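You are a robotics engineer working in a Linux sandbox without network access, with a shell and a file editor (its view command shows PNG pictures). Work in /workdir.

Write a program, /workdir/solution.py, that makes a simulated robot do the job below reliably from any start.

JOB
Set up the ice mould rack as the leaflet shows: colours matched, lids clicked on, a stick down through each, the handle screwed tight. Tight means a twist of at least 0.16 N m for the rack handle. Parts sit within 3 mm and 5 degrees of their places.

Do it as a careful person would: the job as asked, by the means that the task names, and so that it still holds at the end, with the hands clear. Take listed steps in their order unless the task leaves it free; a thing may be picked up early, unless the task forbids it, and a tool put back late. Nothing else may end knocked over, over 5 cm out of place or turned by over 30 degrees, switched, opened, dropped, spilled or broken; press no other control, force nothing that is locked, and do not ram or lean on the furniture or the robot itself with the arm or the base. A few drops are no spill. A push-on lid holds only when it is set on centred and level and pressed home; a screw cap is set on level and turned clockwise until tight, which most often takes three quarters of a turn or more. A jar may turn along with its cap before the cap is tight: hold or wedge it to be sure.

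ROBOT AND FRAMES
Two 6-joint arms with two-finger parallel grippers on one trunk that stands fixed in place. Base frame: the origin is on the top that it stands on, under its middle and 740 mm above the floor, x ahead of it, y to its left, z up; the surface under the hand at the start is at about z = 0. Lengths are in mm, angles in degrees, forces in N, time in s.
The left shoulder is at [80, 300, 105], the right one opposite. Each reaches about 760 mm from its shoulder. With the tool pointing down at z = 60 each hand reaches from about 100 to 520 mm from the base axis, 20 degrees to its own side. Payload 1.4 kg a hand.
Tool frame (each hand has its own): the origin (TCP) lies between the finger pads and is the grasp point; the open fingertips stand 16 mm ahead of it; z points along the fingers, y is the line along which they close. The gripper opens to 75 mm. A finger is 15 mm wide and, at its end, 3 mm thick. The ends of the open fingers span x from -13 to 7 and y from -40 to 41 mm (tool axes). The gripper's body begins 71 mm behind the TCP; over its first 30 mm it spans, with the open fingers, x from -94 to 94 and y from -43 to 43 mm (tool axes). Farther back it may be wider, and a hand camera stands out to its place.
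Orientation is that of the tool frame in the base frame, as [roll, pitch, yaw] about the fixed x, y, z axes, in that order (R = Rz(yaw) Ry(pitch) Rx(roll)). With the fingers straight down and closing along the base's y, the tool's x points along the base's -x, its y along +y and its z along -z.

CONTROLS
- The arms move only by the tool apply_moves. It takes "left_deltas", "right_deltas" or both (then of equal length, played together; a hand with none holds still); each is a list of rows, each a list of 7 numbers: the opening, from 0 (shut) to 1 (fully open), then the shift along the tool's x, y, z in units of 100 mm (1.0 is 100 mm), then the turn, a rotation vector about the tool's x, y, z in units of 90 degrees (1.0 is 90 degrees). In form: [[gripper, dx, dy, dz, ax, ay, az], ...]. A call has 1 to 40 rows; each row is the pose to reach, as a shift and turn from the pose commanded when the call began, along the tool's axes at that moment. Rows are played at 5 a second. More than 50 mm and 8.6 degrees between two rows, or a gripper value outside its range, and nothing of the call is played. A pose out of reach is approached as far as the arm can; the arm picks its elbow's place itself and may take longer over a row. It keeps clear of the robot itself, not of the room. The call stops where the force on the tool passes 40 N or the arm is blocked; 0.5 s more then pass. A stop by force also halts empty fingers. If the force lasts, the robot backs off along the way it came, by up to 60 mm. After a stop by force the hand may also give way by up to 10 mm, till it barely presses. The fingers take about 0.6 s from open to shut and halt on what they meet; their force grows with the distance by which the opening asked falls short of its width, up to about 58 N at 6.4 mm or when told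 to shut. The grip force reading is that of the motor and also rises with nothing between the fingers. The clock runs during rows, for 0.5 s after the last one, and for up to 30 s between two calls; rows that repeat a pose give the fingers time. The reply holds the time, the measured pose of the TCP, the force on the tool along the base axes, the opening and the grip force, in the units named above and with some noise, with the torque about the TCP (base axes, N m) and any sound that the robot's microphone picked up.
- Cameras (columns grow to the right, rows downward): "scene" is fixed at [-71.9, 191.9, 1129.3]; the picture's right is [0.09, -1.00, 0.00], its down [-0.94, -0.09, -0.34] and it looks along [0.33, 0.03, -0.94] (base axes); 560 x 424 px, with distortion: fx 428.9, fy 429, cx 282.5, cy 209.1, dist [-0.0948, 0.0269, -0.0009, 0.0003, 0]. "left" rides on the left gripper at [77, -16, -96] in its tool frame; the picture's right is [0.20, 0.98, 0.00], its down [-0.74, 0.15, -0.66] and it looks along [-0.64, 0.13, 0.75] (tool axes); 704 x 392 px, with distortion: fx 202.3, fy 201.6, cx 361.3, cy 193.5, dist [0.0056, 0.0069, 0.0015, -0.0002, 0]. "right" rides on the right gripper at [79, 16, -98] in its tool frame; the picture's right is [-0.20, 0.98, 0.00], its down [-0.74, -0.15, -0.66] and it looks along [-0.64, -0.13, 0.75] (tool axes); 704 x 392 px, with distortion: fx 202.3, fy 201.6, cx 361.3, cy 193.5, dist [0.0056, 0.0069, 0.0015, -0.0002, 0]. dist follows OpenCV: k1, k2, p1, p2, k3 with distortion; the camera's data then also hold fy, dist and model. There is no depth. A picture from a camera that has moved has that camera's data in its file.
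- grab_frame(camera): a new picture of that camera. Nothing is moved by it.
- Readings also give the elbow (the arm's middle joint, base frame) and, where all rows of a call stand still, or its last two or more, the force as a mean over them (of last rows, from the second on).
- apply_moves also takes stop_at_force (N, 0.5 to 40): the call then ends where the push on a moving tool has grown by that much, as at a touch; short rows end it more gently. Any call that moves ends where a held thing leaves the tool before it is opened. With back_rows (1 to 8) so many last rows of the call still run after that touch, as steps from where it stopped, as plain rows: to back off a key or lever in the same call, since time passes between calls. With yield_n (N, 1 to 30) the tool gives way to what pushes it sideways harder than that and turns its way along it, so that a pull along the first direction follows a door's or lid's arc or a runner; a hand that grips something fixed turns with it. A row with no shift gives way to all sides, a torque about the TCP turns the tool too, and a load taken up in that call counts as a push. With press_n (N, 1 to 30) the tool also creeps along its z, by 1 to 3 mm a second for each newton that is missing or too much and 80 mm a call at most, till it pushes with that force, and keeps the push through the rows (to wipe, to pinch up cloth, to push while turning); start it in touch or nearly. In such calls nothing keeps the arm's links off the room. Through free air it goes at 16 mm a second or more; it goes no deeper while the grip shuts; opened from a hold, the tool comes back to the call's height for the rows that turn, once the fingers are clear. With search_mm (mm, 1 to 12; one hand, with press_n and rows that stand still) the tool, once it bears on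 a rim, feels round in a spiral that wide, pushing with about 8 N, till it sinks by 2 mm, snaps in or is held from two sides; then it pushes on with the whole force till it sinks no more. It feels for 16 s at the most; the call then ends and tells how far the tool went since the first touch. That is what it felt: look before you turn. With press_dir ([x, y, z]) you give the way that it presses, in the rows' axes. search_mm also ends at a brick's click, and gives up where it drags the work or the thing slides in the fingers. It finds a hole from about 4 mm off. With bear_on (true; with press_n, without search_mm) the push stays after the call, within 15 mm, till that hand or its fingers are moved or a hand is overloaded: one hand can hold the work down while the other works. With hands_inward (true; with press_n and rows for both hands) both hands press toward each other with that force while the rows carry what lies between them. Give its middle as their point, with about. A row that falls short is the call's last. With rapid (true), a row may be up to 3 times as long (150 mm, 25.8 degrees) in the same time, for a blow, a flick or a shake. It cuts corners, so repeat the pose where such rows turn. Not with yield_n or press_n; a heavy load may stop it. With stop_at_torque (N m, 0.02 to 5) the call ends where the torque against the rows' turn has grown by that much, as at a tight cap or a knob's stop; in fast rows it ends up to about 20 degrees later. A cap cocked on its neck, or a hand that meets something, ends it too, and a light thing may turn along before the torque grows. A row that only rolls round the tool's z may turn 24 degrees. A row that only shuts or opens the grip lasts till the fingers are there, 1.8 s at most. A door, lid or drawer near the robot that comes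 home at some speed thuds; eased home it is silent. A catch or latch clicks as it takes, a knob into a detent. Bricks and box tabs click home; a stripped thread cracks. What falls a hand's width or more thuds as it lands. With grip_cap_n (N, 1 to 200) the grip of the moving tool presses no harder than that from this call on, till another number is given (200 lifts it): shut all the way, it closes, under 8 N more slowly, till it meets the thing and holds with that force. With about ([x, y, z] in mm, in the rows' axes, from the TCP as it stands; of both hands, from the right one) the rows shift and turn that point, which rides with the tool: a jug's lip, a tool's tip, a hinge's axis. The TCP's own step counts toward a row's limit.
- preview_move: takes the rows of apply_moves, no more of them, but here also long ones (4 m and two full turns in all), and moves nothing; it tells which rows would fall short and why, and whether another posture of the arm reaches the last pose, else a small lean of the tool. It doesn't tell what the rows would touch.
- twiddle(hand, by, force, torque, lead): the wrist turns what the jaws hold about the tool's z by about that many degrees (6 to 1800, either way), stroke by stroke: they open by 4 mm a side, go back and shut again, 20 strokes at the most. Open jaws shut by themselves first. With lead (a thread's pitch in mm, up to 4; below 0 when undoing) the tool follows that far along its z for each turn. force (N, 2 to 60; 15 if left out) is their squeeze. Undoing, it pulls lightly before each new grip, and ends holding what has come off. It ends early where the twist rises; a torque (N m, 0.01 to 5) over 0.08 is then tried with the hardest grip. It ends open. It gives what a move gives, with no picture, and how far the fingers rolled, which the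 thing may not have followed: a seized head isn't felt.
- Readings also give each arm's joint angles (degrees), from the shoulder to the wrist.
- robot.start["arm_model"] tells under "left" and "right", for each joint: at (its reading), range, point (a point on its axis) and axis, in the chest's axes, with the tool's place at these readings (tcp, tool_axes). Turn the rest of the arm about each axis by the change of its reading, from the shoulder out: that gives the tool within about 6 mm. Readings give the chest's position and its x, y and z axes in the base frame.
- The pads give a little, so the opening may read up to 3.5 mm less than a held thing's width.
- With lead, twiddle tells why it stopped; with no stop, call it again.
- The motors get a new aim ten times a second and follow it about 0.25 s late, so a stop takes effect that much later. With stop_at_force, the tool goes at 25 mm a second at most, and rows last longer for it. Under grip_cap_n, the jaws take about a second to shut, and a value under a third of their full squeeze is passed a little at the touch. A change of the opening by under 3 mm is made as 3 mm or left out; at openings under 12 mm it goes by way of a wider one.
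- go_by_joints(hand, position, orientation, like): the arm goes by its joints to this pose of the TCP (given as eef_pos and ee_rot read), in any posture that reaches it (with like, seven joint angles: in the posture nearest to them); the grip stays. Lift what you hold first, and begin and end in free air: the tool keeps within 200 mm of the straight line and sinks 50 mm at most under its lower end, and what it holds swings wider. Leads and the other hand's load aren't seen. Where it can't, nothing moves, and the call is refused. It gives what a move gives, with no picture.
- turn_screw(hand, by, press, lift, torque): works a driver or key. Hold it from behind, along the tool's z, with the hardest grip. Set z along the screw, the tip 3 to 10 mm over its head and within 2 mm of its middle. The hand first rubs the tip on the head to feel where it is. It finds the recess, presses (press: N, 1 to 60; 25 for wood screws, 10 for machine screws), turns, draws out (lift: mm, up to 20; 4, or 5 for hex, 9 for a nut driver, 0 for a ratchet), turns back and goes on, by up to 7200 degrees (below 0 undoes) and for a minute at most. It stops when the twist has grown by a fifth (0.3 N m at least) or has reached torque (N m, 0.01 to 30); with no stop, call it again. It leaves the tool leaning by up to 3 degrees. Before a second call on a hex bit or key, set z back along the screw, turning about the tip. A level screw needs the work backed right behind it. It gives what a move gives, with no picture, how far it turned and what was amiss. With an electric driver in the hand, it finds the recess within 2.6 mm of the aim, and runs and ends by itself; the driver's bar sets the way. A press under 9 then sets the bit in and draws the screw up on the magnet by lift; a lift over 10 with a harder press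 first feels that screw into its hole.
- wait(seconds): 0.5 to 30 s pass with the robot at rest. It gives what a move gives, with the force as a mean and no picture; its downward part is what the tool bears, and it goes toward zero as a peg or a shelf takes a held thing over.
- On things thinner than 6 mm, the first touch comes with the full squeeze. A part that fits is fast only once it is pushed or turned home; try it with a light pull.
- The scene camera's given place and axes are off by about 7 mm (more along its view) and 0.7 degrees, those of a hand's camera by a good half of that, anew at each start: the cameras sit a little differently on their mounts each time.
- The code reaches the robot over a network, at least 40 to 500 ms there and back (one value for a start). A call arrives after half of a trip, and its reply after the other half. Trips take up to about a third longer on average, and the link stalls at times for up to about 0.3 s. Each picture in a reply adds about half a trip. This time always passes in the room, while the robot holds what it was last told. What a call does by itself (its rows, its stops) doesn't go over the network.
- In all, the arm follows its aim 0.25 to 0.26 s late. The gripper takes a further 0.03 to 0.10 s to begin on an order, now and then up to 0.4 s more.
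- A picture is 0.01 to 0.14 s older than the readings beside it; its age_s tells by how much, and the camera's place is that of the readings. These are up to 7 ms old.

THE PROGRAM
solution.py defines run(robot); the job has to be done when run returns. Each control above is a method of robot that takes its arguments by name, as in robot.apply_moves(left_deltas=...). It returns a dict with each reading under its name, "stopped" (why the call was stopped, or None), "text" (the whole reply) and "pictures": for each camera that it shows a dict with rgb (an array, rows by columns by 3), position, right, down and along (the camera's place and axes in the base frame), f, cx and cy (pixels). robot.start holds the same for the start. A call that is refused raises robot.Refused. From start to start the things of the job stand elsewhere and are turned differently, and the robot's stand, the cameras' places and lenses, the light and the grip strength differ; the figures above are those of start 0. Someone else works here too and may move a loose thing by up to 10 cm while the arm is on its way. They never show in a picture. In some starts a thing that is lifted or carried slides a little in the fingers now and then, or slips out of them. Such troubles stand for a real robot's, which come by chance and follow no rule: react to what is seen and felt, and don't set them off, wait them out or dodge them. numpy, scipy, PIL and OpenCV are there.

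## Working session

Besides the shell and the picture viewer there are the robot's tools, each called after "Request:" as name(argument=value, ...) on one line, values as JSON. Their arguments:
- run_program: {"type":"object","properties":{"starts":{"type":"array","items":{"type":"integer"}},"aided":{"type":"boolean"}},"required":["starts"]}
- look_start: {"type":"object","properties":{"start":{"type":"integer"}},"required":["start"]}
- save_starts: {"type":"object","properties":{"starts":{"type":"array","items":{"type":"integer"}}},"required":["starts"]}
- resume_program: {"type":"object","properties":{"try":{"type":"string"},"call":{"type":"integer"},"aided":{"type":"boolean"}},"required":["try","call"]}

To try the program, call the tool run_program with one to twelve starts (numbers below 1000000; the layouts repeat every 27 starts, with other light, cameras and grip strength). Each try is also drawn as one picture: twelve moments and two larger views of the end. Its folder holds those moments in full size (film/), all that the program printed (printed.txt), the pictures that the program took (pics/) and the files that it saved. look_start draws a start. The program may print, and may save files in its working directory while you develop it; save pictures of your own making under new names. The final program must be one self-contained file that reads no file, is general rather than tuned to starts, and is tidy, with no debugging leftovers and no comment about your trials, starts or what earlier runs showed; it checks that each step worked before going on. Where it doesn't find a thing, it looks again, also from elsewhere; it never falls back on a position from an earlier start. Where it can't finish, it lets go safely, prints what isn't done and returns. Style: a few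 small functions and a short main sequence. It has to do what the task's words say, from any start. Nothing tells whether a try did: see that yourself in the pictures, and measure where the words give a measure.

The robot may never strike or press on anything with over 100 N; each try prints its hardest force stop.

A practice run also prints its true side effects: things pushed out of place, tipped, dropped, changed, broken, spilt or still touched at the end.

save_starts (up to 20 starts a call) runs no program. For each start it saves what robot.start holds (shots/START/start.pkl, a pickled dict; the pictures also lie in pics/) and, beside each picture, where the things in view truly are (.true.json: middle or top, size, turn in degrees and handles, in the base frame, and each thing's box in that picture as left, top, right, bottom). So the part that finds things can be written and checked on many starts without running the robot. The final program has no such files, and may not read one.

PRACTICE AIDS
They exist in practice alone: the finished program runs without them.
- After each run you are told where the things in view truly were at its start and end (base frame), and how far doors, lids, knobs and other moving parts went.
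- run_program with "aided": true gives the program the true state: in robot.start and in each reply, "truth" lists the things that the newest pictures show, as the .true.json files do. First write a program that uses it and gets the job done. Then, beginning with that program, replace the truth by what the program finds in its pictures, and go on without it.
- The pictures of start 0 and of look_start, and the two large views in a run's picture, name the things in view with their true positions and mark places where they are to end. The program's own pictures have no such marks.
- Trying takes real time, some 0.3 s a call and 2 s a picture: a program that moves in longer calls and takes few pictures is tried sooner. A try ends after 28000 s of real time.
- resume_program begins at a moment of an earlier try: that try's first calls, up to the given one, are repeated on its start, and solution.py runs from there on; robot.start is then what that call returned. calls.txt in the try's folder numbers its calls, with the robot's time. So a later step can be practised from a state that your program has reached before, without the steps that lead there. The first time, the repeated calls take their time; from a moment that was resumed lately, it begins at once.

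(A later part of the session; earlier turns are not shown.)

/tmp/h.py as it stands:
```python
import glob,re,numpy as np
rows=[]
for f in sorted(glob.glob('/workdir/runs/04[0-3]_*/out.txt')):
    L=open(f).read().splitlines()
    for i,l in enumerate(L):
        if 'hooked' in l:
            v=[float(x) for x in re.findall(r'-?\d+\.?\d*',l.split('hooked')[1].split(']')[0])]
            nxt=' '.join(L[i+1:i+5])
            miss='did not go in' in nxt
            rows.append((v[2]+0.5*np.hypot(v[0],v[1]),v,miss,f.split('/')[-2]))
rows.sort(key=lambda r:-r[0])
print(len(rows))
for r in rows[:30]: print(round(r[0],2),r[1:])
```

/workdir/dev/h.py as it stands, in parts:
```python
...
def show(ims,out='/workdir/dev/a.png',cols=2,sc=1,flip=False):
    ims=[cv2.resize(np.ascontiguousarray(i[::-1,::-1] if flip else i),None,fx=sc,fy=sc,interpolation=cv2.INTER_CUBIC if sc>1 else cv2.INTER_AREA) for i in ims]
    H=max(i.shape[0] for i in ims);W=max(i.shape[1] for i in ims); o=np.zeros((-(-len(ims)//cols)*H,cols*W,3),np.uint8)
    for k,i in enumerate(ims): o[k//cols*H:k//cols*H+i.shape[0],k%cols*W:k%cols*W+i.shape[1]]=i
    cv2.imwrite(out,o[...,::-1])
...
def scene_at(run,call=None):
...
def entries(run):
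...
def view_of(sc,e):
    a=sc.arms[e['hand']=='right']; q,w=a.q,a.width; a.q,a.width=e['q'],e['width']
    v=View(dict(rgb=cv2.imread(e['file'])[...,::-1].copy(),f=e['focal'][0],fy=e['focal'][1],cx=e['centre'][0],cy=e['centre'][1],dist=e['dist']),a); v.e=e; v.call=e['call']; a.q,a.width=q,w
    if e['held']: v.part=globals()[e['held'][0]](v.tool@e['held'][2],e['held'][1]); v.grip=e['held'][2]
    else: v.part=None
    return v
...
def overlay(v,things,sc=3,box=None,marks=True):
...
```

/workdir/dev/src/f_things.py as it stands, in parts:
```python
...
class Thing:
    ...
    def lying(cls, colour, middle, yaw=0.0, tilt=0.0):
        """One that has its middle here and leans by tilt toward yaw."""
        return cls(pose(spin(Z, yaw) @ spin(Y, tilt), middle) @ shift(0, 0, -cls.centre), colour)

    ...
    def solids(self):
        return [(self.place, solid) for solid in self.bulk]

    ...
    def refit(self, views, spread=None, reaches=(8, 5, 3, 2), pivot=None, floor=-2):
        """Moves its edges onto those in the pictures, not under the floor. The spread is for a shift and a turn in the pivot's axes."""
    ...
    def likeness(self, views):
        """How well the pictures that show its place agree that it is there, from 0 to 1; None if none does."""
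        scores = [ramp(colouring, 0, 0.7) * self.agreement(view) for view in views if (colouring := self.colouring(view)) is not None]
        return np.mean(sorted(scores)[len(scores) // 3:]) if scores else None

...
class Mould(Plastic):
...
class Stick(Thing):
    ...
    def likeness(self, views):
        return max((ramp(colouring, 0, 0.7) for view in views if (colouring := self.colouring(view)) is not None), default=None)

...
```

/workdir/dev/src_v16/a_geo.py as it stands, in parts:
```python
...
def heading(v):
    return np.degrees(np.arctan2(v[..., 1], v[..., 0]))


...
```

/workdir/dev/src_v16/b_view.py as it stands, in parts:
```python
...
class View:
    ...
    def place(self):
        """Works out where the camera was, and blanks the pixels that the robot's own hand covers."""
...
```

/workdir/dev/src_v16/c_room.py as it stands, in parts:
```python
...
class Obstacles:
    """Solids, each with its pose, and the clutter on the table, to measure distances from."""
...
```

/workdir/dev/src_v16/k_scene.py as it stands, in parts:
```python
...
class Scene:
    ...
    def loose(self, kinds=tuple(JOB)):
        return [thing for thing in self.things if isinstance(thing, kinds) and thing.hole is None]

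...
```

View /workdir/runs/047_start207/film.png

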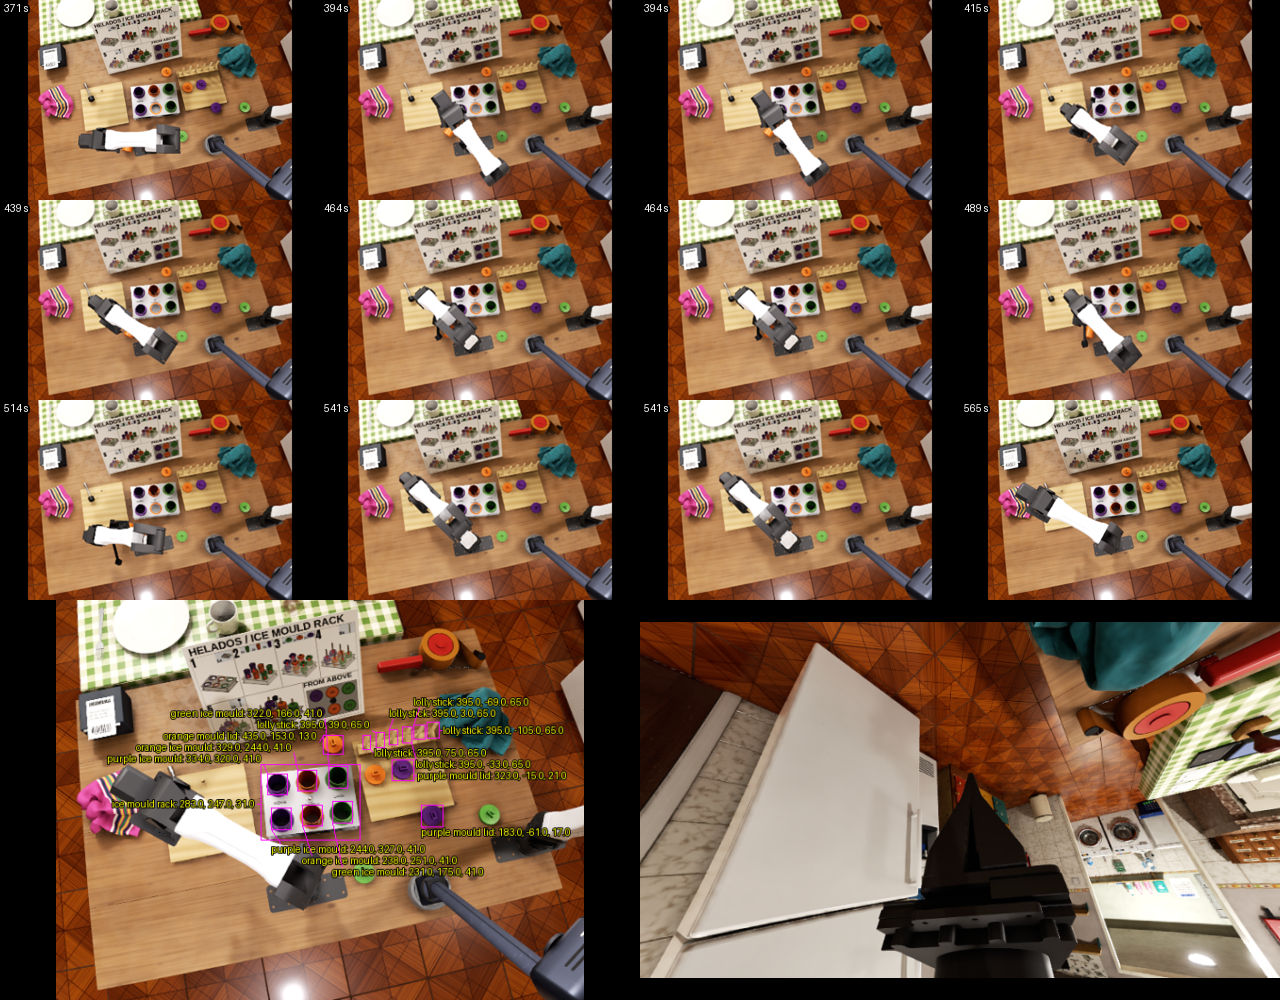

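```bash
cd /workdir/dev; cat src/g_find.py | sed -n 1,95p; cat > t148.py <<'E'
from h import *
run='047_start207'; E=entries(run); print([e['call'] for e in E][:12])
sc=scene_at(run,258); p=[t for t in sc.loose(Mould) if t.score>.55][0]; print(p.middle,p.tilt,heading(p.place[:3,2]))
V=[view_of(sc,e) for e in E if e['call']<=261]; ims=[]
p.others=Obstacles(sc.solids(p))
for v in V: ims.append(overlay(v,[p],3,(p.middle,130,130),False))
for flip in (0,180):
    for vs in (V[:3],V[3:4]):
        m=Mould.lying(p.colour,p.middle,heading(p.place[:3,2])+flip,84.5); m.others=p.others; m.refit(vs); print(flip,len(vs),m.middle,m.tilt,heading(m.place[:3,2]),m.likeness(vs))
for v in V: ims.append(overlay(v,[m],3,(p.middle,130,130),False))
show(ims,cols=4)
E
python3 t148.py
```

```text
# ---------------------------------------------------------------- finding things

def search_rack(view, tops):
    """The likeliest rack pose in a picture and its score; tops is the height of what each hole holds, or 0."""
    cell = 4
    radius = np.hypot(*np.mgrid[-11:12, -11:12]) * cell
    table = grid(range(20, 620, cell), range(-420, 580, cell), [0])[:, :, 0]
    above = {z: view.at(table + (z or Rack.centre) * Z) for z in {0, *tops}}
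    bare = np.array([(0, 38, 0), (0, -38, 0), (0, 105, 0), (0, -105, 0), (74, 38, 0), (74, -38, 0), (-74, 38, 0), (-74, -38, 0)])

    def match(z, colour):
        inside, around = (radius <= 27, radius > 33) if z else ((radius >= 22) & (radius <= 32), radius > 38)
        found = np.float32(np.nan_to_num(view.tint(above[z], colour) if z else hue(above[z], colour)))
        return cv2.GaussianBlur(cv2.filter2D(found, -1, inside / inside.sum() - around / around.sum()), (0, 0), 1)

    maps = [match(z, colour) for z, colour in zip(tops, Rack.hole_colours)]
    maps += [cv2.GaussianBlur(np.nan_to_num(2 * greyness(above[0]) - 1), (0, 0), 1.5)] * len(bare)
    best = (-9, None)
    for yaw in range(-45, 46, 3):
        steps = np.round(apply(level_pose(0, 0, yaw), np.r_[Rack.holes, bare])[:, :2] / cell).astype(int)
        each = np.array([np.roll(found, -step, (0, 1)) for found, step in zip(maps, steps)])
        score = each[:6].mean(0) + np.maximum(each[0:6:2], each[1:6:2]).min(0) + 0.4 * each[6:].mean(0)
        at = np.unravel_index(score.argmax(), score.shape)
        best = max(best, (score[at], level_pose(*table[at][:2], yaw)), key=lambda found: found[0])
    return best


def sight_rack(view, place, slop):
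    """The empty rack's pose as one picture shows it when the camera's aim may be off by slop degrees, or None."""
    probes = np.array([Rack.holes[:, None] + circle(radius, n=20) for radius in (27, 34, 18)]).reshape(-1, 3)
    for step, count in ((1.2, int(slop / 1.2)), (0.4, 2)):
        turns = [rot([a * step, b * step, 0]) for a in range(-count, count + 1) for b in range(-count, count + 1)]
        places = view.camera @ pose(turns) @ inv(view.camera) @ place
        seen = view.at(apply(places, probes)).reshape(len(places), 3, 3, -1, 3)
        place = places[(sum(np.nansum(hue(seen[:, :, colour], colour), -1) for colour in range(3)) @ [1, -0.5, -0.5]).argmax()]
    rack = Rack(place)
    rack.refit([view], [20, 20, 20, 5, 5, 5], (6, 5, 4, 3, 2, 2))
    marks = rack.marks(view, rack.place, 2)[0]
    marks = marks[abs(misses(view, marks, rack.place)) < 0.8]
    return rack.place if len(marks) > 130 and len(np.unique(np.round(marks[:, 1] / 76))) == 3 else None


def search_holder(views, count):
    """The likeliest pose of a holder with so many sticks, and their slots: pale strips stand out there, and the other slots are dark."""
    cell = 3
    table = grid(range(150, 560, cell), range(-500, 500, cell), [0])[:, :, 0]
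    strips, dark, seen = np.zeros((3, *table.shape[:2]))
    for view in views:
        near = np.linalg.norm(table - view.eye, axis=-1) < 520
        aside = 9 * unit(np.cross(table[near] - view.eye, Z))
        for z in (75, 95, 112):
            middle, *flanks = (view.at(table[near] + z * Z + side * aside) for side in (0, -1, 1))
            contrast = np.min([np.linalg.norm(middle - flank, axis=-1) for flank in flanks], 0)
            strips[near] += np.nan_to_num(view.tint(middle, PALE) * ramp(contrast, 10, 40))
            seen[near] += np.isfinite(contrast)
        middle, *around = (view.at(table[near] + (BOARD + Holder.centre) * Z + step) for step in (0, 7 * X, -7 * X, 12 * Y, -12 * Y))
        dark[near] += np.nan_to_num(3 * ramp(brightness(middle) / (brightness(np.array(around)).min(0) + 1), 0.9, 0.6) * view.tint(np.mean(around, 0), PALE))
    dark, gain = (cv2.GaussianBlur(votes / (seen + 6), (0, 0), 0.7) for votes in (dark, strips - dark))
    best = (-1, None, None)
    for yaw in range(50, 131):
        steps = np.round(np.outer(Holder.slots, spin(Z, yaw)[:2, 0]) / cell).astype(int)
        darks, gains = (np.array([np.roll(votes, -step, (0, 1)) for step in steps]) for votes in (dark, gain))
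        score = (darks.sum(0) + np.sort(gains, 0)[6 - count:].sum(0)) * (1 - abs(yaw - 90) / 1000)
        x, y = np.unravel_index(score.argmax(), score.shape)
        slots = np.sort(Holder.slots[np.argsort(-gains[:, x, y])[:count]])
        best = max(best, (score[x, y], level_pose(*table[x, y, :2], yaw, BOARD), slots), key=lambda found: found[0])
    return best[1:]


def blobs(view, colour):
    """Patches as big as a part of this colour (for steel, as the handle's knob): middle, spot on the table, and share of wood round each."""
    rgb = view.colours()
    mask = np.uint8(view.tint(rgb, colour) > 0.5)
    if colour == STEEL:
        mask = cv2.morphologyEx(mask * (brightness(rgb) < 0.6 * np.nanmedian(brightness(rgb))), cv2.MORPH_CLOSE, np.ones((5, 5)))
        mask = cv2.morphologyEx(mask, cv2.MORPH_OPEN, np.ones((5, 5)))
    _, _, stats, centres = cv2.connectedComponentsWithStats(mask, connectivity=4)
    low, high = (250, 4000) if colour == STEEL else (400, 12000)
    for centre, (_, _, width, height, area) in zip(centres[1:], stats[1:]):
        spot = view.on_level(centre, 25) if area > 50 else 9999 * X
        if -120 < spot[0] < 660 and abs(spot[1]) < 820 and low < area / view.scale(spot) ** 2 < high:
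            around = view.woodiness(view.colours(centre + circle(0.6, n=24)[:, :2] * (width + 8, height + 8)))
            yield centre, spot, np.nansum(around) / max(np.isfinite(around).sum(), 8)


def guesses(view, colour, centre, floor):
    """The parts and poses that might explain a blob, on a floor of this height."""
    if colour == STEEL:
        knob = view.on_level(centre, floor + 15)
        handles = [Handle.lying(STEEL, knob, yaw, 88) for yaw in range(0, 360, 3)]
        return [handles[np.nan_to_num(Handle.rod_scores(view, np.array([handle.place for handle in handles]))).argmax()]]
    poses = [(Lid, 12, 0, 0), (Mould, 37, 0, 0)] + [(Mould, 21, yaw, 85) for yaw in range(0, 360, 30)]
    poses += [(Mould, 32, yaw, 55) for yaw in range(0, 360, 60)]
[254, 256, 258, 261, 264, 273, 276, 284, 288, 291, 294, 297]
[164.37 394.    21.33] 88.32957450789284 -38.61084145405591
0 3 [164.31 393.87  21.32] 87.93589709111852 -38.73049224143885 0.5952148402502835
0 1 [162.56 395.    26.8 ] 87.60188570817283 -33.61994541649111 0.3449342058740923
180 3 [162.44 397.25  21.46] 85.51620516126488 131.89919557678314 0.5829940727934724
180 1 [162.77 394.7   26.22] 81.83572756243075 131.96099650909466 0.6930631532921336
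```

View /workdir/dev/a.png

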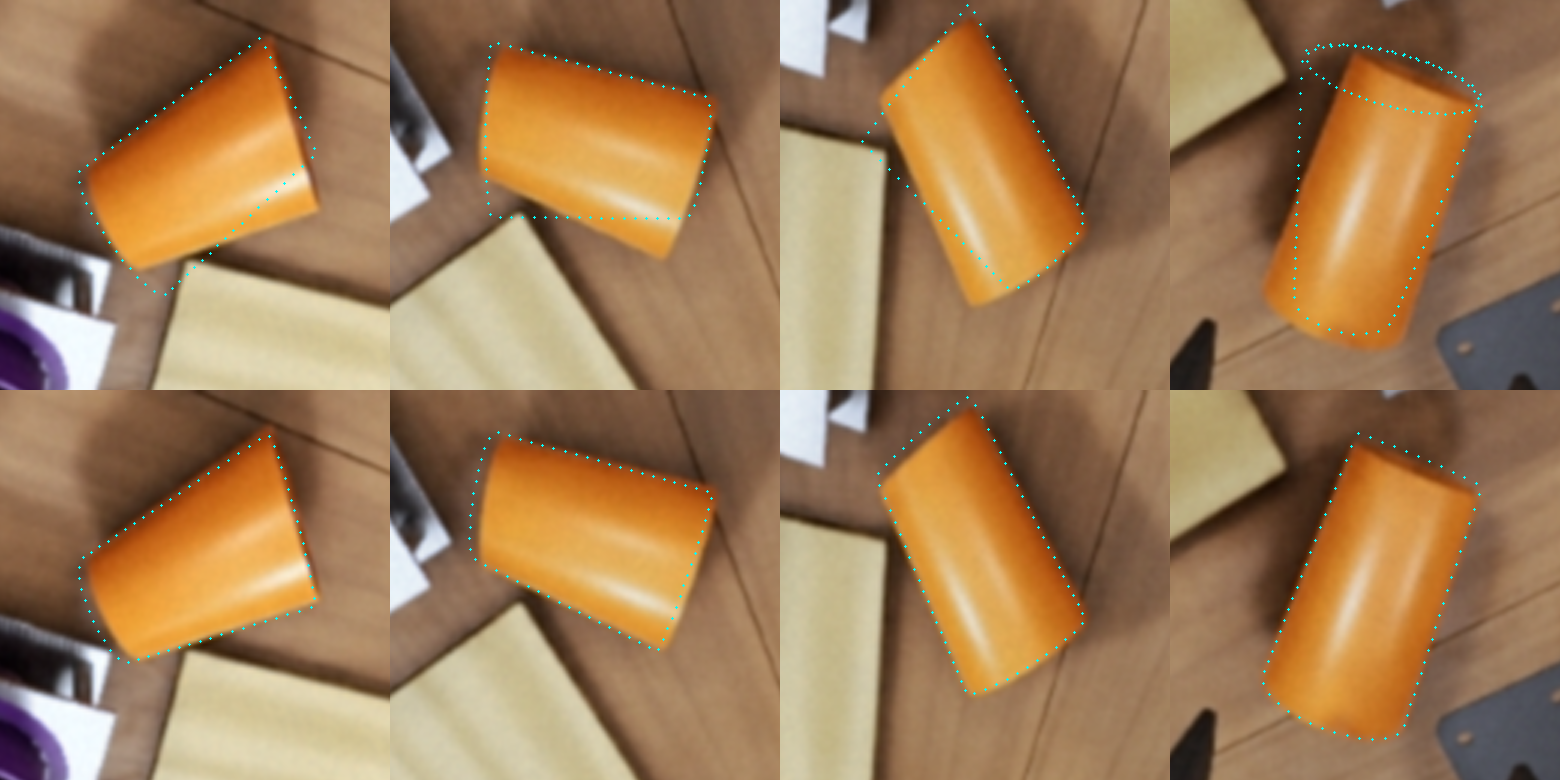

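```bash
cd /workdir/dev; wc -l src/*.py; cat src/f_things.py
```

```text
   196 src/a_geo.py
   200 src/b_view.py
    81 src/c_room.py
   242 src/d_arm.py
    64 src/e_plan.py
   416 src/f_things.py
   129 src/g_find.py
    68 src/h_table.py
   145 src/k_scene.py
    90 src/l_survey.py
   138 src/m_ways.py
   663 src/n_job.py
  2432 total


# ---------------------------------------------------------------- the things of the job

KNOB = 105.0  # how far the middle of the handle's knob is from its foot


class Thing:
    """Something whose shape is known. Its own origin is the middle of its foot, and z runs up through it."""

    centre, fewest = 0.0, 20  # the height of its middle; the fewest points of its edges that show it well
    oriented, home_grasps = False, None  # whether orient has been at work; the grasps that it goes home in, if they differ
    slip = [3, 0.7, 2, 1, 3, 1]  # how far it may be from where it is thought to be in the fingers, along and about the tool's axes
    patience = np.inf  # how often it may miss its place before it is set down for a new grip
    doubts = ()  # after how many misses its length is felt
    tilts = [0]  # how it may lean as it is put in, if the arm cannot hold it upright there
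    pieces = ()  # the corners of its convex pieces
    riders = ()  # the parts that help to show it, each with its pose in this thing's axes

    def __init__(self, place, colour=None):
        self.place, self.colour = place, colour
        self.hole = None  # where in the rack it has been put
        self.others = None  # the obstacles that may hide it
        self.score, self.checked = 1.0, False  # how sure it is, and whether it has been seen from near by
        self.failures, self.looks = [], 0  # the tool poses that have not got it home; how often it has been looked for
        self.misses = 0  # how often it has not gone in since it was taken

    def __str__(self):
        return COLOURS[self.colour] + type(self).__name__.lower()

    @classmethod
    def lying(cls, colour, middle, yaw=0.0, tilt=0.0):
        """One that has its middle here and leans by tilt toward yaw."""
        return cls(pose(spin(Z, yaw) @ spin(Y, tilt), middle) @ shift(0, 0, -cls.centre), colour)

    @property
    def middle(self):
        return apply(self.place, self.centre * Z)

    @property
    def tilt(self):
        return tilt_of(self.place)

    def solids(self):
        return [(self.place, solid) for solid in self.bulk]

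    def hidden(self, view, points):
        return np.zeros(len(points), bool) if self.others is None else self.others.hide(points, view.eye)

    def marks(self, view, place, reach):
        """Marks on its edges if it had this pose, and how many points of these are in view."""
        marks, step = (np.concatenate(column) for column in zip(*self.edges(view, place, reach)))
        step[self.hidden(view, apply(place, marks[:, :3]))] = np.nan
        marks, count = marks[step > 9], np.isfinite(step).sum()
        for part, seat in self.riders:
            more, seen = part.marks(view, place @ seat, reach)
            marks, count = np.r_[marks, np.c_[apply(seat, more[:, :3]), more[:, 3:]]], count + seen
        return marks, count

    def refit(self, views, spread=None, reaches=(8, 5, 3, 2), pivot=None, floor=-2):
        """Moves its edges onto those in the pictures, not under the floor. The spread is for a shift and a turn in the pivot's axes."""
        pivot = shift(self.middle) if pivot is None else pivot
        x, relative = np.zeros(6), inv(pivot) @ self.place
        for reach in reaches:
            marks = [(view, found) for view in views if len(found := self.marks(view, self.place, reach)[0]) >= 4]
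            if marks:
                x = solve(lambda x: np.concatenate([misses(view, found, nudged(pivot, x) @ relative) for view, found in marks]),
                          self.freedom() if spread is None else spread, reach / 2, x, 2)
                self.place = nudged(pivot, x) @ relative
        sunk = min([0] + [apply(self.place, corners)[:, 2].min() - floor for corners in self.pieces])
        if sunk < 0 and views:
            ray = self.middle - views[0].eye
            self.place = shift(-sunk * ray / min(ray[2], -30)) @ self.place

    def agreement(self, view):
        """The share of its visible edges that the picture has, when it may be shifted a little."""
        marks, count = self.marks(view, self.place, 3)
        off = misses(view, marks, self.place) - grid(*[np.arange(-2, 2.1, 0.5)] * 2).reshape(-1, 2) @ marks[:, 5:].T
        return ramp(abs(off) - 0.3 * view.scale(self.middle), 1.3, 0.5).sum(1).max() / max(count, self.fewest)

    def likeness(self, views):
        """How well the pictures that show its place agree that it is there, from 0 to 1; None if none does."""
        scores = [ramp(colouring, 0, 0.7) * self.agreement(view) for view in views if (colouring := self.colouring(view)) is not None]
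        return np.mean(sorted(scores)[len(scores) // 3:]) if scores else None

    def colouring(self, view):
        """How well its colours fit those in the picture; None if too little of it is in view."""
        return 1.0

    def orient(self, view):
        """Makes out what only a picture from near by shows."""

    def goes_home(self, grip, width):
        """Whether it can be put in its place with this grip."""
        return True

    def search(self, view, places):
        self.place = max(places, key=lambda place: self.support(view, place))

    def support(self, view, place):
        """How much more of its silhouette would lie on steps in the picture than not, in pixels."""
        _, uv, normal = self.silhouette(view, place, 90)
        lengths = np.linalg.norm(uv - np.roll(uv, 1, 0), axis=1)
        uv = uv + grid((-1.5, 0, 1.5), [0])
        steps = np.linalg.norm(view.colours(uv + 1.2 * normal) - view.colours(uv - 1.2 * normal), axis=-1)
        return np.nansum((ramp(steps, 6, 22) - 0.5) * np.minimum(lengths, np.roll(lengths, -1)), 1).max()

    def silhouette(self, view, place, count):
        """The outlines of its convex pieces, without what lies within another piece."""
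        pieces = [outline(view, place, corners, count // (2 if n else 1)) for n, corners in enumerate(self.pieces)]
        points, uv, normal = (np.vstack(column) for column in zip(*pieces))
        keep = np.ones(len(uv), bool)
        for _, rim, out in pieces:
            if len(rim) and len(pieces) > 1:
                keep &= (uv @ out.T - (rim * out).sum(1)).max(1) > -0.5
        return points[keep], uv[keep], normal[keep]

    def tinted(self, view):
        return lambda rgb: np.dstack([rgb, 120 * view.tint(rgb, self.colour)])


class Plastic(Thing):
    """A mould or a lid."""

    def holes(self):
        return np.flatnonzero(Rack.hole_colours == self.colour)

    def edges(self, view, place, reach):
        """Steps along its rim, and along its silhouette except where the rim or the rack's colour would mislead."""
        radius, height, sign = self.rim
        eye = unit(apply(inv(place), view.eye) - height * Z)
        all_round = sign < 0 and reach <= 3 and eye[2] > 0.25
        points, uv, normal = self.silhouette(view, place, 64)
        marks, step = edge_marks(view, points, uv, normal, reach, self.tinted(view) if reach > 2 else None)
        if self.hole is not None:
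            step[view.tint(view.colours(uv + normal * (reach + 1)), self.colour) > 0.4] = np.nan
        yield marks, np.where(all_round & (points[:, 2] > height - 8), np.nan, step)
        points, uv, normal = outline(view, place, circle(radius, height, 64), 48)
        keep = all_round | (eye[2] > 0.25) & (points @ unit(eye * (1, 1, 0)) > 0.3 * radius)
        marks, step = edge_marks(view, points[keep], uv[keep], normal[keep], reach, brightness, sign)
        yield marks, 1.7 * step

    def colouring(self, view):
        """How much more its inside has its colour than its surroundings do."""
        points, uv, normal = outline(view, self.place, self.pieces[0][::2], 24)
        seen = ~self.hidden(view, apply(self.place, points))
        if seen.sum() < 8:
            return None
        inward = (uv[seen].mean(0) - uv[seen]) * np.array([0.2, 0.55])[:, None, None]
        *inside, around = view.tint(view.colours(uv[seen] + np.r_[inward, [normal[seen] * (1.5 + 2 * view.scale(self.middle))]]), self.colour)
        if np.isfinite(inside).sum() < 16:
            return None
        return np.nanmean(inside) - (self.hole is None) * np.nansum(around) / max(np.isfinite(around).sum(), 1)


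class Mould(Plastic):
    centre, focus, height, rim = 37.0, 37.0, 70.0, (22.8, 70, -1)
    seat, release, rises = 6.0, 8.0, (25, 54)
    slip, patience = [3, 0.7, 2, 1.5, 3, 1.5], 1
    pieces = [np.r_[circle(17.5, -1, 64), circle(24, 70, 64)]]
    bulk = [(0, 0, 17.5, 24.5, 0, 70)]
    balls = beads((0, 0, 14, 22), (0, 0, 58, 28), count=2)
    grasps = ([Grasp(pinch(62, 6, lean), ANY_WAY, 48, 66, 10, abs(lean) / 15) for lean in range(-60, 61, 12)]
              + [Grasp(pinch(50, 10, side * lean), ANY_WAY, 45, 66, 10, lean / 15) for lean in (72, 85, 100, 115, 130) for side in (-1, 1)]
              + [Grasp(pinch(30, 14, side * lean), ANY_WAY, 41, 54, 10, 9) for lean in (75, 90, 105) for side in (-1, 1)])

    def rests(self, spot, azimuth):
        """How it can be left on a spot of the table: standing, or lying with its mouth sideways or toward the arm."""
        return [shift(spot)] + [self.lying(None, spot + 21 * Z, azimuth + yaw, 84.5).place for yaw in (95, 180, -95)]

    def freedom(self):
        return [20, 20, 4, 0.3, 0.3, 0.01] if self.tilt < 10 else [20, 20, 4, 6, 6, 12]

    def edges(self, view, place, reach):
        """Seen straight into its mouth, its floor is all that shows how it leans."""
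        yield from super().edges(view, place, reach)
        eye = apply(inv(place), view.eye)
        if self.hole is None and np.hypot(*eye[:2]) < 0.25 * eye[2] and eye[2] < 230:
            points, uv, normal = outline(view, place, circle(16, 2, 64), 32)
            marks, step = edge_marks(view, points, uv, normal, reach, lambda rgb: 150 * chroma(rgb) / (rgb.max(-1) + 15), -1)
            clear = np.hypot(*(points + (eye - points) * self.height / eye[2])[:, :2].T) < 20
            yield marks, np.where(clear & (step > 9), step, np.nan)


class Lid(Plastic):
    """A cap, and on it a boss with a funnel to the slot, which lies along x."""

    centre, focus, height, rim = 10.0, 10.0, 25.0, (27.3, 11, 1)
    seat, release, rises, patience = 68.5, 68.5, (25, 26), 3
    pieces = [drum(27.3, 0, 11), box((-10, -5.8, 11), (10, 5.8, height))]
    bulk = [(0, 0, 27.3, 27.3, 0, 11), (10, 5.8, 0, 0, 11, height)]
    balls = np.c_[circle(22, 6, 12), np.full(12, 8)]
    by_boss = [Grasp(pinch(11 + abs(lean) / 10, 16, lean, turn), EITHER_WAY, width, width + 20, 20, abs(lean) / 10 + turn / 60)
               for lean in range(-40, 31, 10) for turn, width in ((0, 11.5), (90, 20))]
    by_skirt = [Grasp(pinch(3.5 + abs(lean) / 8, 16, lean), ANY_WAY, 54.5, 72, 10, 3 + abs(lean) / 10) for lean in (-40, -25, -10, 10, 25)]
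    grasps = by_boss + by_skirt
    home_grasps = by_boss + [NO_GRASP] * len(by_skirt)

    def goes_home(self, grip, width):
        return width < 30

    def rests(self, spot, azimuth):
        return [level_pose(*spot[:2], yaw, spot[2]) for yaw in (0, 45, 90, 135)]

    def freedom(self):
        return [20, 20, 4, 4, 4, 4 if self.oriented else 0.01]

    def edges(self, view, place, reach):
        yield from super().edges(view, place, reach)
        if self.oriented and reach <= 3:
            for corners in (self.pieces[1], self.pieces[1][1::2]):
                yield edge_marks(view, *outline(view, place, corners, 20), 2)

    def orient(self, view):
        """Turns it so that the boss's top is brighter than the funnel and the surroundings."""
        def frame(half_length, half_width, z):
            return np.r_[grid(np.linspace(-half_length, half_length, 7), (-half_width, half_width), [z]).reshape(-1, 3),
                         grid((-half_length, half_length), (-half_width / 3, half_width / 3), [z]).reshape(-1, 3)]
        zones = np.r_[frame(5, 0.7, self.height - 2), frame(8.7, 4.6, self.height), frame(11.7, 7.4, self.height)]
        weights = np.repeat([-1, 1.6, -0.6], len(zones) // 3)
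        places = self.place @ pose(spin(Z, np.arange(0, 180, 4))[:, None], grid(*[np.linspace(-2, 2, 7)] * 2, [0]).reshape(-1, 3))
        scores = np.nan_to_num(np.log(brightness(view.at(apply(places, zones))) + 10) @ weights)
        self.place, self.oriented = places[scores.max(1).argmax(), 24], True
        self.refit([view], None, (2, 2))


class Stick(Thing):
    """Its width lies along x, and its ends are round."""

    centre, focus, height, fewest = 57.0, 82.0, 114.0, 8
    seat, release, rises = 9.0, 68.0, (34, 38)
    slip, tilts, doubts = [1.5, 0.5, 1, 0.7, 2, 0.3], range(-15, 16, 5), (1, 5, 9)
    spine = np.outer(np.arange(5, 111, 3), Z)
    foot = (5 * (Z - spin(Y, np.arange(-90, 91, 10)) @ Z)[:, None] + (Y, -Y)).reshape(-1, 3)
    pieces = [np.r_[foot, height * Z - foot]]
    bulk = [(5, 1, 0, 0, 0, height)]
    balls = beads((0, 0, 4, 6), (0, 0, 110, 6), count=10)
    by_faces = [Grasp(pinch(height, 8, lean), EITHER_WAY, 2, 24, 20, abs(lean) / 15 + max(lean, 0) / 4 + abs(height - 58) / 20)
                for lean in range(-50, 51, 10) for height in (48, 58, 72, 90)]
    by_edges = [Grasp(pinch(height, 8, lean, 90), EITHER_WAY, 10, 22, 20, 2 + abs(lean) / 15 + abs(height - 58) / 20)
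                for lean in range(-60, 0, 10) for height in (48, 58, 72, 90)]
    grasps = by_faces + by_edges

    def holes(self):
        return range(6)

    def rests(self, spot, azimuth):
        """It does not stand by itself."""
        return []

    def freedom(self):
        return [1.5, 1.5, 0.1, 1, 1.5, 0.01]

    def likeness(self, views):
        return max((ramp(colouring, 0, 0.7) for view in views if (colouring := self.colouring(view)) is not None), default=None)

    def strip(self, view, place):
        """Its middle line in a picture: the pixels, the normals, and half its width there."""
        _, uv, normal = line(view, place, self.spine, Z)
        half = sum(abs(((view.project(apply(place, self.spine + side)) - uv) * normal).sum(1, keepdims=True)) for side in (5 * X, Y))
        return uv, normal, np.maximum(half, 1.2)

    def colouring(self, view):
        """How much of it is pale, and unlike what lies to both sides."""
        uv, normal, half = (column[~self.hidden(view, apply(self.place, self.spine))] for column in self.strip(view, self.place))
        middle, *flanks = (view.colours(uv + side * (half + 2) * normal) for side in (0, -1, 1))
        r, g, b = middle.T
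        pale = ramp(r - b, 0, 12) * ramp(r - g, -30, -15) * ramp(b / (r + 1), 0.25, 0.38)
        scores = pale * ramp(np.linalg.norm(middle - flanks, axis=-1).min(0), 10, 30)
        return np.nanmean(scores) if np.isfinite(scores).sum() > 4 else None

    def overhang(self, view, place):
        """The picture's direction toward its foot, and how many pixels farther than that its strip runs; NaN if the strip has no clear end."""
        uv, normal, half = self.strip(view, place)
        down, beyond = unit(uv[0] - uv[3]), np.arange(-45, 20, 0.5)
        foot = ((view.project(apply(place, self.foot)) - uv[0]) @ down).max()
        strip = view.colours(uv[0] + np.outer(beyond + foot, down) + np.outer((0, -1, 1), (half[0] + 2.2) * normal[0])[:, None])
        seen = np.isfinite(strip).all((0, 2))
        if self.hole is not None or not seen[beyond < -8].any():
            return down, np.nan
        beyond, strip = beyond[seen], strip[:, seen]
        total = stands_out(strip, half[0, 0]).cumsum() - 0.004 * beyond ** 2
        end = beyond[total.argmax()] + 0.25
        return down, end if total.max() > total[abs(beyond - end) > 3].max(initial=-9) + 1 else np.nan

    def edges(self, view, place, reach):
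        """The strip along its middle line, and its foot where that strip ends."""
        uv, normal, half = self.strip(view, place)
        yield edge_marks(view, self.spine, uv, normal, reach, half=half)
        down, end = self.overhang(view, place)
        if np.isfinite(end):
            points, uv, normal = outline(view, place, self.foot, 120)
            tip = normal @ down > 0.75
            yield np.c_[points, uv + end * down, normal][tip], np.full(tip.sum(), 99.0)

    def search(self, view, places):
        """Its edges tell wide turns already."""


class Handle(Thing):
    """A steel socket, a rod and a black knob, which counts as its middle."""

    centre, focus, height = KNOB, 80.0, 116.0
    seat, release, rises, squeeze, tight = 50.0, 53.0, (30, 23), 30, False
    slip, doubts = [3, 0.7, 3, 1, 2, 1], (0, 3, 6, 9)
    pieces = [drum(15, 95, 116), drum(8, 0, 16), drum(5, 16, 95)]
    bulk = [(0, 0, 8, 5, 0, 95), (0, 0, 16, 16, 95, 116)]
    balls = np.r_[beads((0, 0, 6, 9), (0, 0, 88, 7), count=7), [(0, 0, KNOB, 19)]]
    grasps = ([Grasp(pinch(KNOB, 8, lean), ANY_WAY, 31, 50, 45, abs(abs(lean) - 66) / 15) for lean in (-60, -70, -85, -100, 60, 72, 85, 100)]
              + [Grasp(pinch(height, 8 + abs(lean - 85) / 15, side * lean), ANY_WAY, 10, 24, 45, 9 + abs(lean - 85) / 30 + (65 - height) / 20)
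                 for height in (65, 40) for lean in (70, 85, 100, 115, 130) for side in (-1, 1)])
    home_grasps = [Grasp(pinch(KNOB, 4, -22), ANY_WAY, 31, 50, 30)] * 2 + [NO_GRASP] * (len(grasps) - 2)

    def holes(self):
        return [6]

    def goes_home(self, grip, width):
        """It has to be held from above, with its socket in the camera's view."""
        return -38 < lean_of(grip) < -6

    def rests(self, spot, azimuth):
        return [self.lying(None, spot + 16 * Z + spin(Z, yaw) @ (50 * X), yaw, 85).place for yaw in azimuth + np.array([-90, -45, 0, 45, 90])]

    def freedom(self):
        return [20, 20, 0.3, 0.5, 0.5, 12] if self.oriented else [20, 20, 4, 3, 3, 12]

    def orient(self, view):
        """Lays it on the table or on a board, whichever the picture shows round its knob."""
        knob = view.project(self.middle)
        around = view.at(view.on_level(knob, 20) * (1, 1, 0) + circle(30, BOARD / 2))
        pale = np.nansum(view.tint(around, PALE)) / (np.nansum(view.woodiness(around)) + 1)
        self.place = self.lying(None, view.on_level(knob, 16 + BOARD * ramp(pale, 0.3, 0.7)), heading(self.place[:3, 2]), 85).place
        self.oriented = True
        self.refit([view], None, (5, 3, 2))

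    def silhouette(self, view, place, count):
        """With the far rim of the socket's shoulder, which shows against any background, while the socket's side mirrors that."""
        rim = outline(view, place, circle(8, 16), count // 2)
        far = rim[2] @ unit(np.subtract(*view.project(apply(place, [0 * Z, 16 * Z])))) > 0.2
        return [np.r_[outer, inner[far]] for outer, inner in zip(super().silhouette(view, place, count), rim)]

    def support(self, view, place):
        """More where the socket's side is darker than its shoulder and than what lies beyond it."""
        facing = spin(Z, np.array([-30, 0, 30])) @ unit(apply(inv(place), view.eye) * (1, 1, 0))
        shoulder, side, beyond = (brightness(view.at(apply(place, radius * facing + z * Z))).mean() for radius, z in ((6.3, 16), (8, 8), (8, -6)))
        return super().support(view, place) + 30 * np.nan_to_num(ramp(np.minimum(shoulder, beyond) / (side + 1), 0.95, 1.15))

    def edges(self, view, place, reach):
        points, uv, normal = self.silhouette(view, place, 60)
        rod = (points[:, 2] > 17) & (points[:, 2] < 94)
        for some, feature in ((~rod, None), (rod, self.tinted(view))):
            yield edge_marks(view, points[some], uv[some], normal[some], reach, feature)

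    @staticmethod
    def rod_scores(view, places):
        """For each of these poses, how much of the rod is colder in colour than the wood to both sides of it; NaN if it is out of view."""
        axis = apply(places, np.outer(np.arange(36, 88, 5), Z))
        aside = 11 * unit(np.cross(axis - view.eye, places[..., None, :3, 2]))
        rod, flanks = view.at(axis), np.minimum(warmth(view.at(axis - aside)), warmth(view.at(axis + aside)))
        scores = ramp(greyness(rod), 0, 0.5) * ramp(flanks - np.maximum(warmth(rod), 0), 0.1, 0.35)
        seen = np.isfinite(scores).sum(-1)
        return np.where(seen > 5, np.nansum(scores, -1) / np.maximum(seen, 1), np.nan)

    def colouring(self, view):
        score = (self.rod_scores(view, self.place) if self.middle[2] < 45 else 1) * greyness(view.at(self.middle + circle(7, n=6))).mean()
        return score if np.isfinite(score) and not self.hidden(view, self.middle[None]).any() else None


class Holder(Thing):
    """The block in which the sticks stand in a row along x, on a board."""

    centre, fewest, shown_by = 30.0, 40, Stick
    slots = np.arange(-2.5, 3) * 36
    bulk = [(110, 14, 0, 0, -BOARD, centre)]

    def freedom(self):
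        return [10, 10, 0.01, 0.01, 0.01, 2]

    def edges(self, view, place, reach):
        """Steps round its top, and round its dark empty slots."""
        yield edge_marks(view, *outline(view, place, box((-108, -14, 0), (108, 14, self.centre))[1::2], 40), reach)
        for slot in self.slots:
            if all(abs(seat[0, 3] - slot) > 9 for _, seat in self.riders):
                yield edge_marks(view, *outline(view, place, box((slot - 6, -1.7, 0), (slot + 6, 1.7, self.centre))[1::2], 10), reach, brightness, -1)


class Rack(Thing):
    """Its y runs from the green holes to the purple ones."""

    centre, fewest, plate, stud_top, shown_by = 48.0, 60, 43.5, 62.0, Lid
    holes = np.array([[x, y, 48.0] for y in (76, 0, -76) for x in (46, -46)])
    hole_colours = np.repeat([PURPLE, ORANGE, GREEN], 2)
    bulk = [(83, 118, 0, 0, 0, centre), (0, 0, 8, 5, centre, stud_top)]
    by_stud = Grasp(pinch(53, 16, 0), ANY_WAY, 8, 24, 30)

    def seat_for(self, hole, z):
        """The pose of a part in this hole, or on the stud, with its foot so high."""
        return self.place @ level_pose(*np.r_[self.holes, [Z]][hole, :2], 90, z)

    def holding(self, kind, hole):
        """A part of this kind as it will sit in this hole."""
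        part = kind(self.seat_for(hole, kind.seat))
        part.hole = hole
        return part

    def freedom(self):
        return [8, 8, 0.01, 0.01, 0.01, 2]

    def edges(self, view, place, reach):
        """Steps in colourfulness at both edges of the rings round its holes."""
        for hole, colour in zip(self.holes, self.hole_colours):
            for radius, side in ((30.7, 1), (23.2, -1)):
                points, uv, normal = outline(view, place, hole + circle(radius, n=96))
                marks, step = edge_marks(view, points, uv, normal * side, reach, chroma, 1)
                yield marks, step * (hue(view.colours(marks[:, 3:5] - 1.5 * marks[:, 5:]), colour) > 0.5)
```

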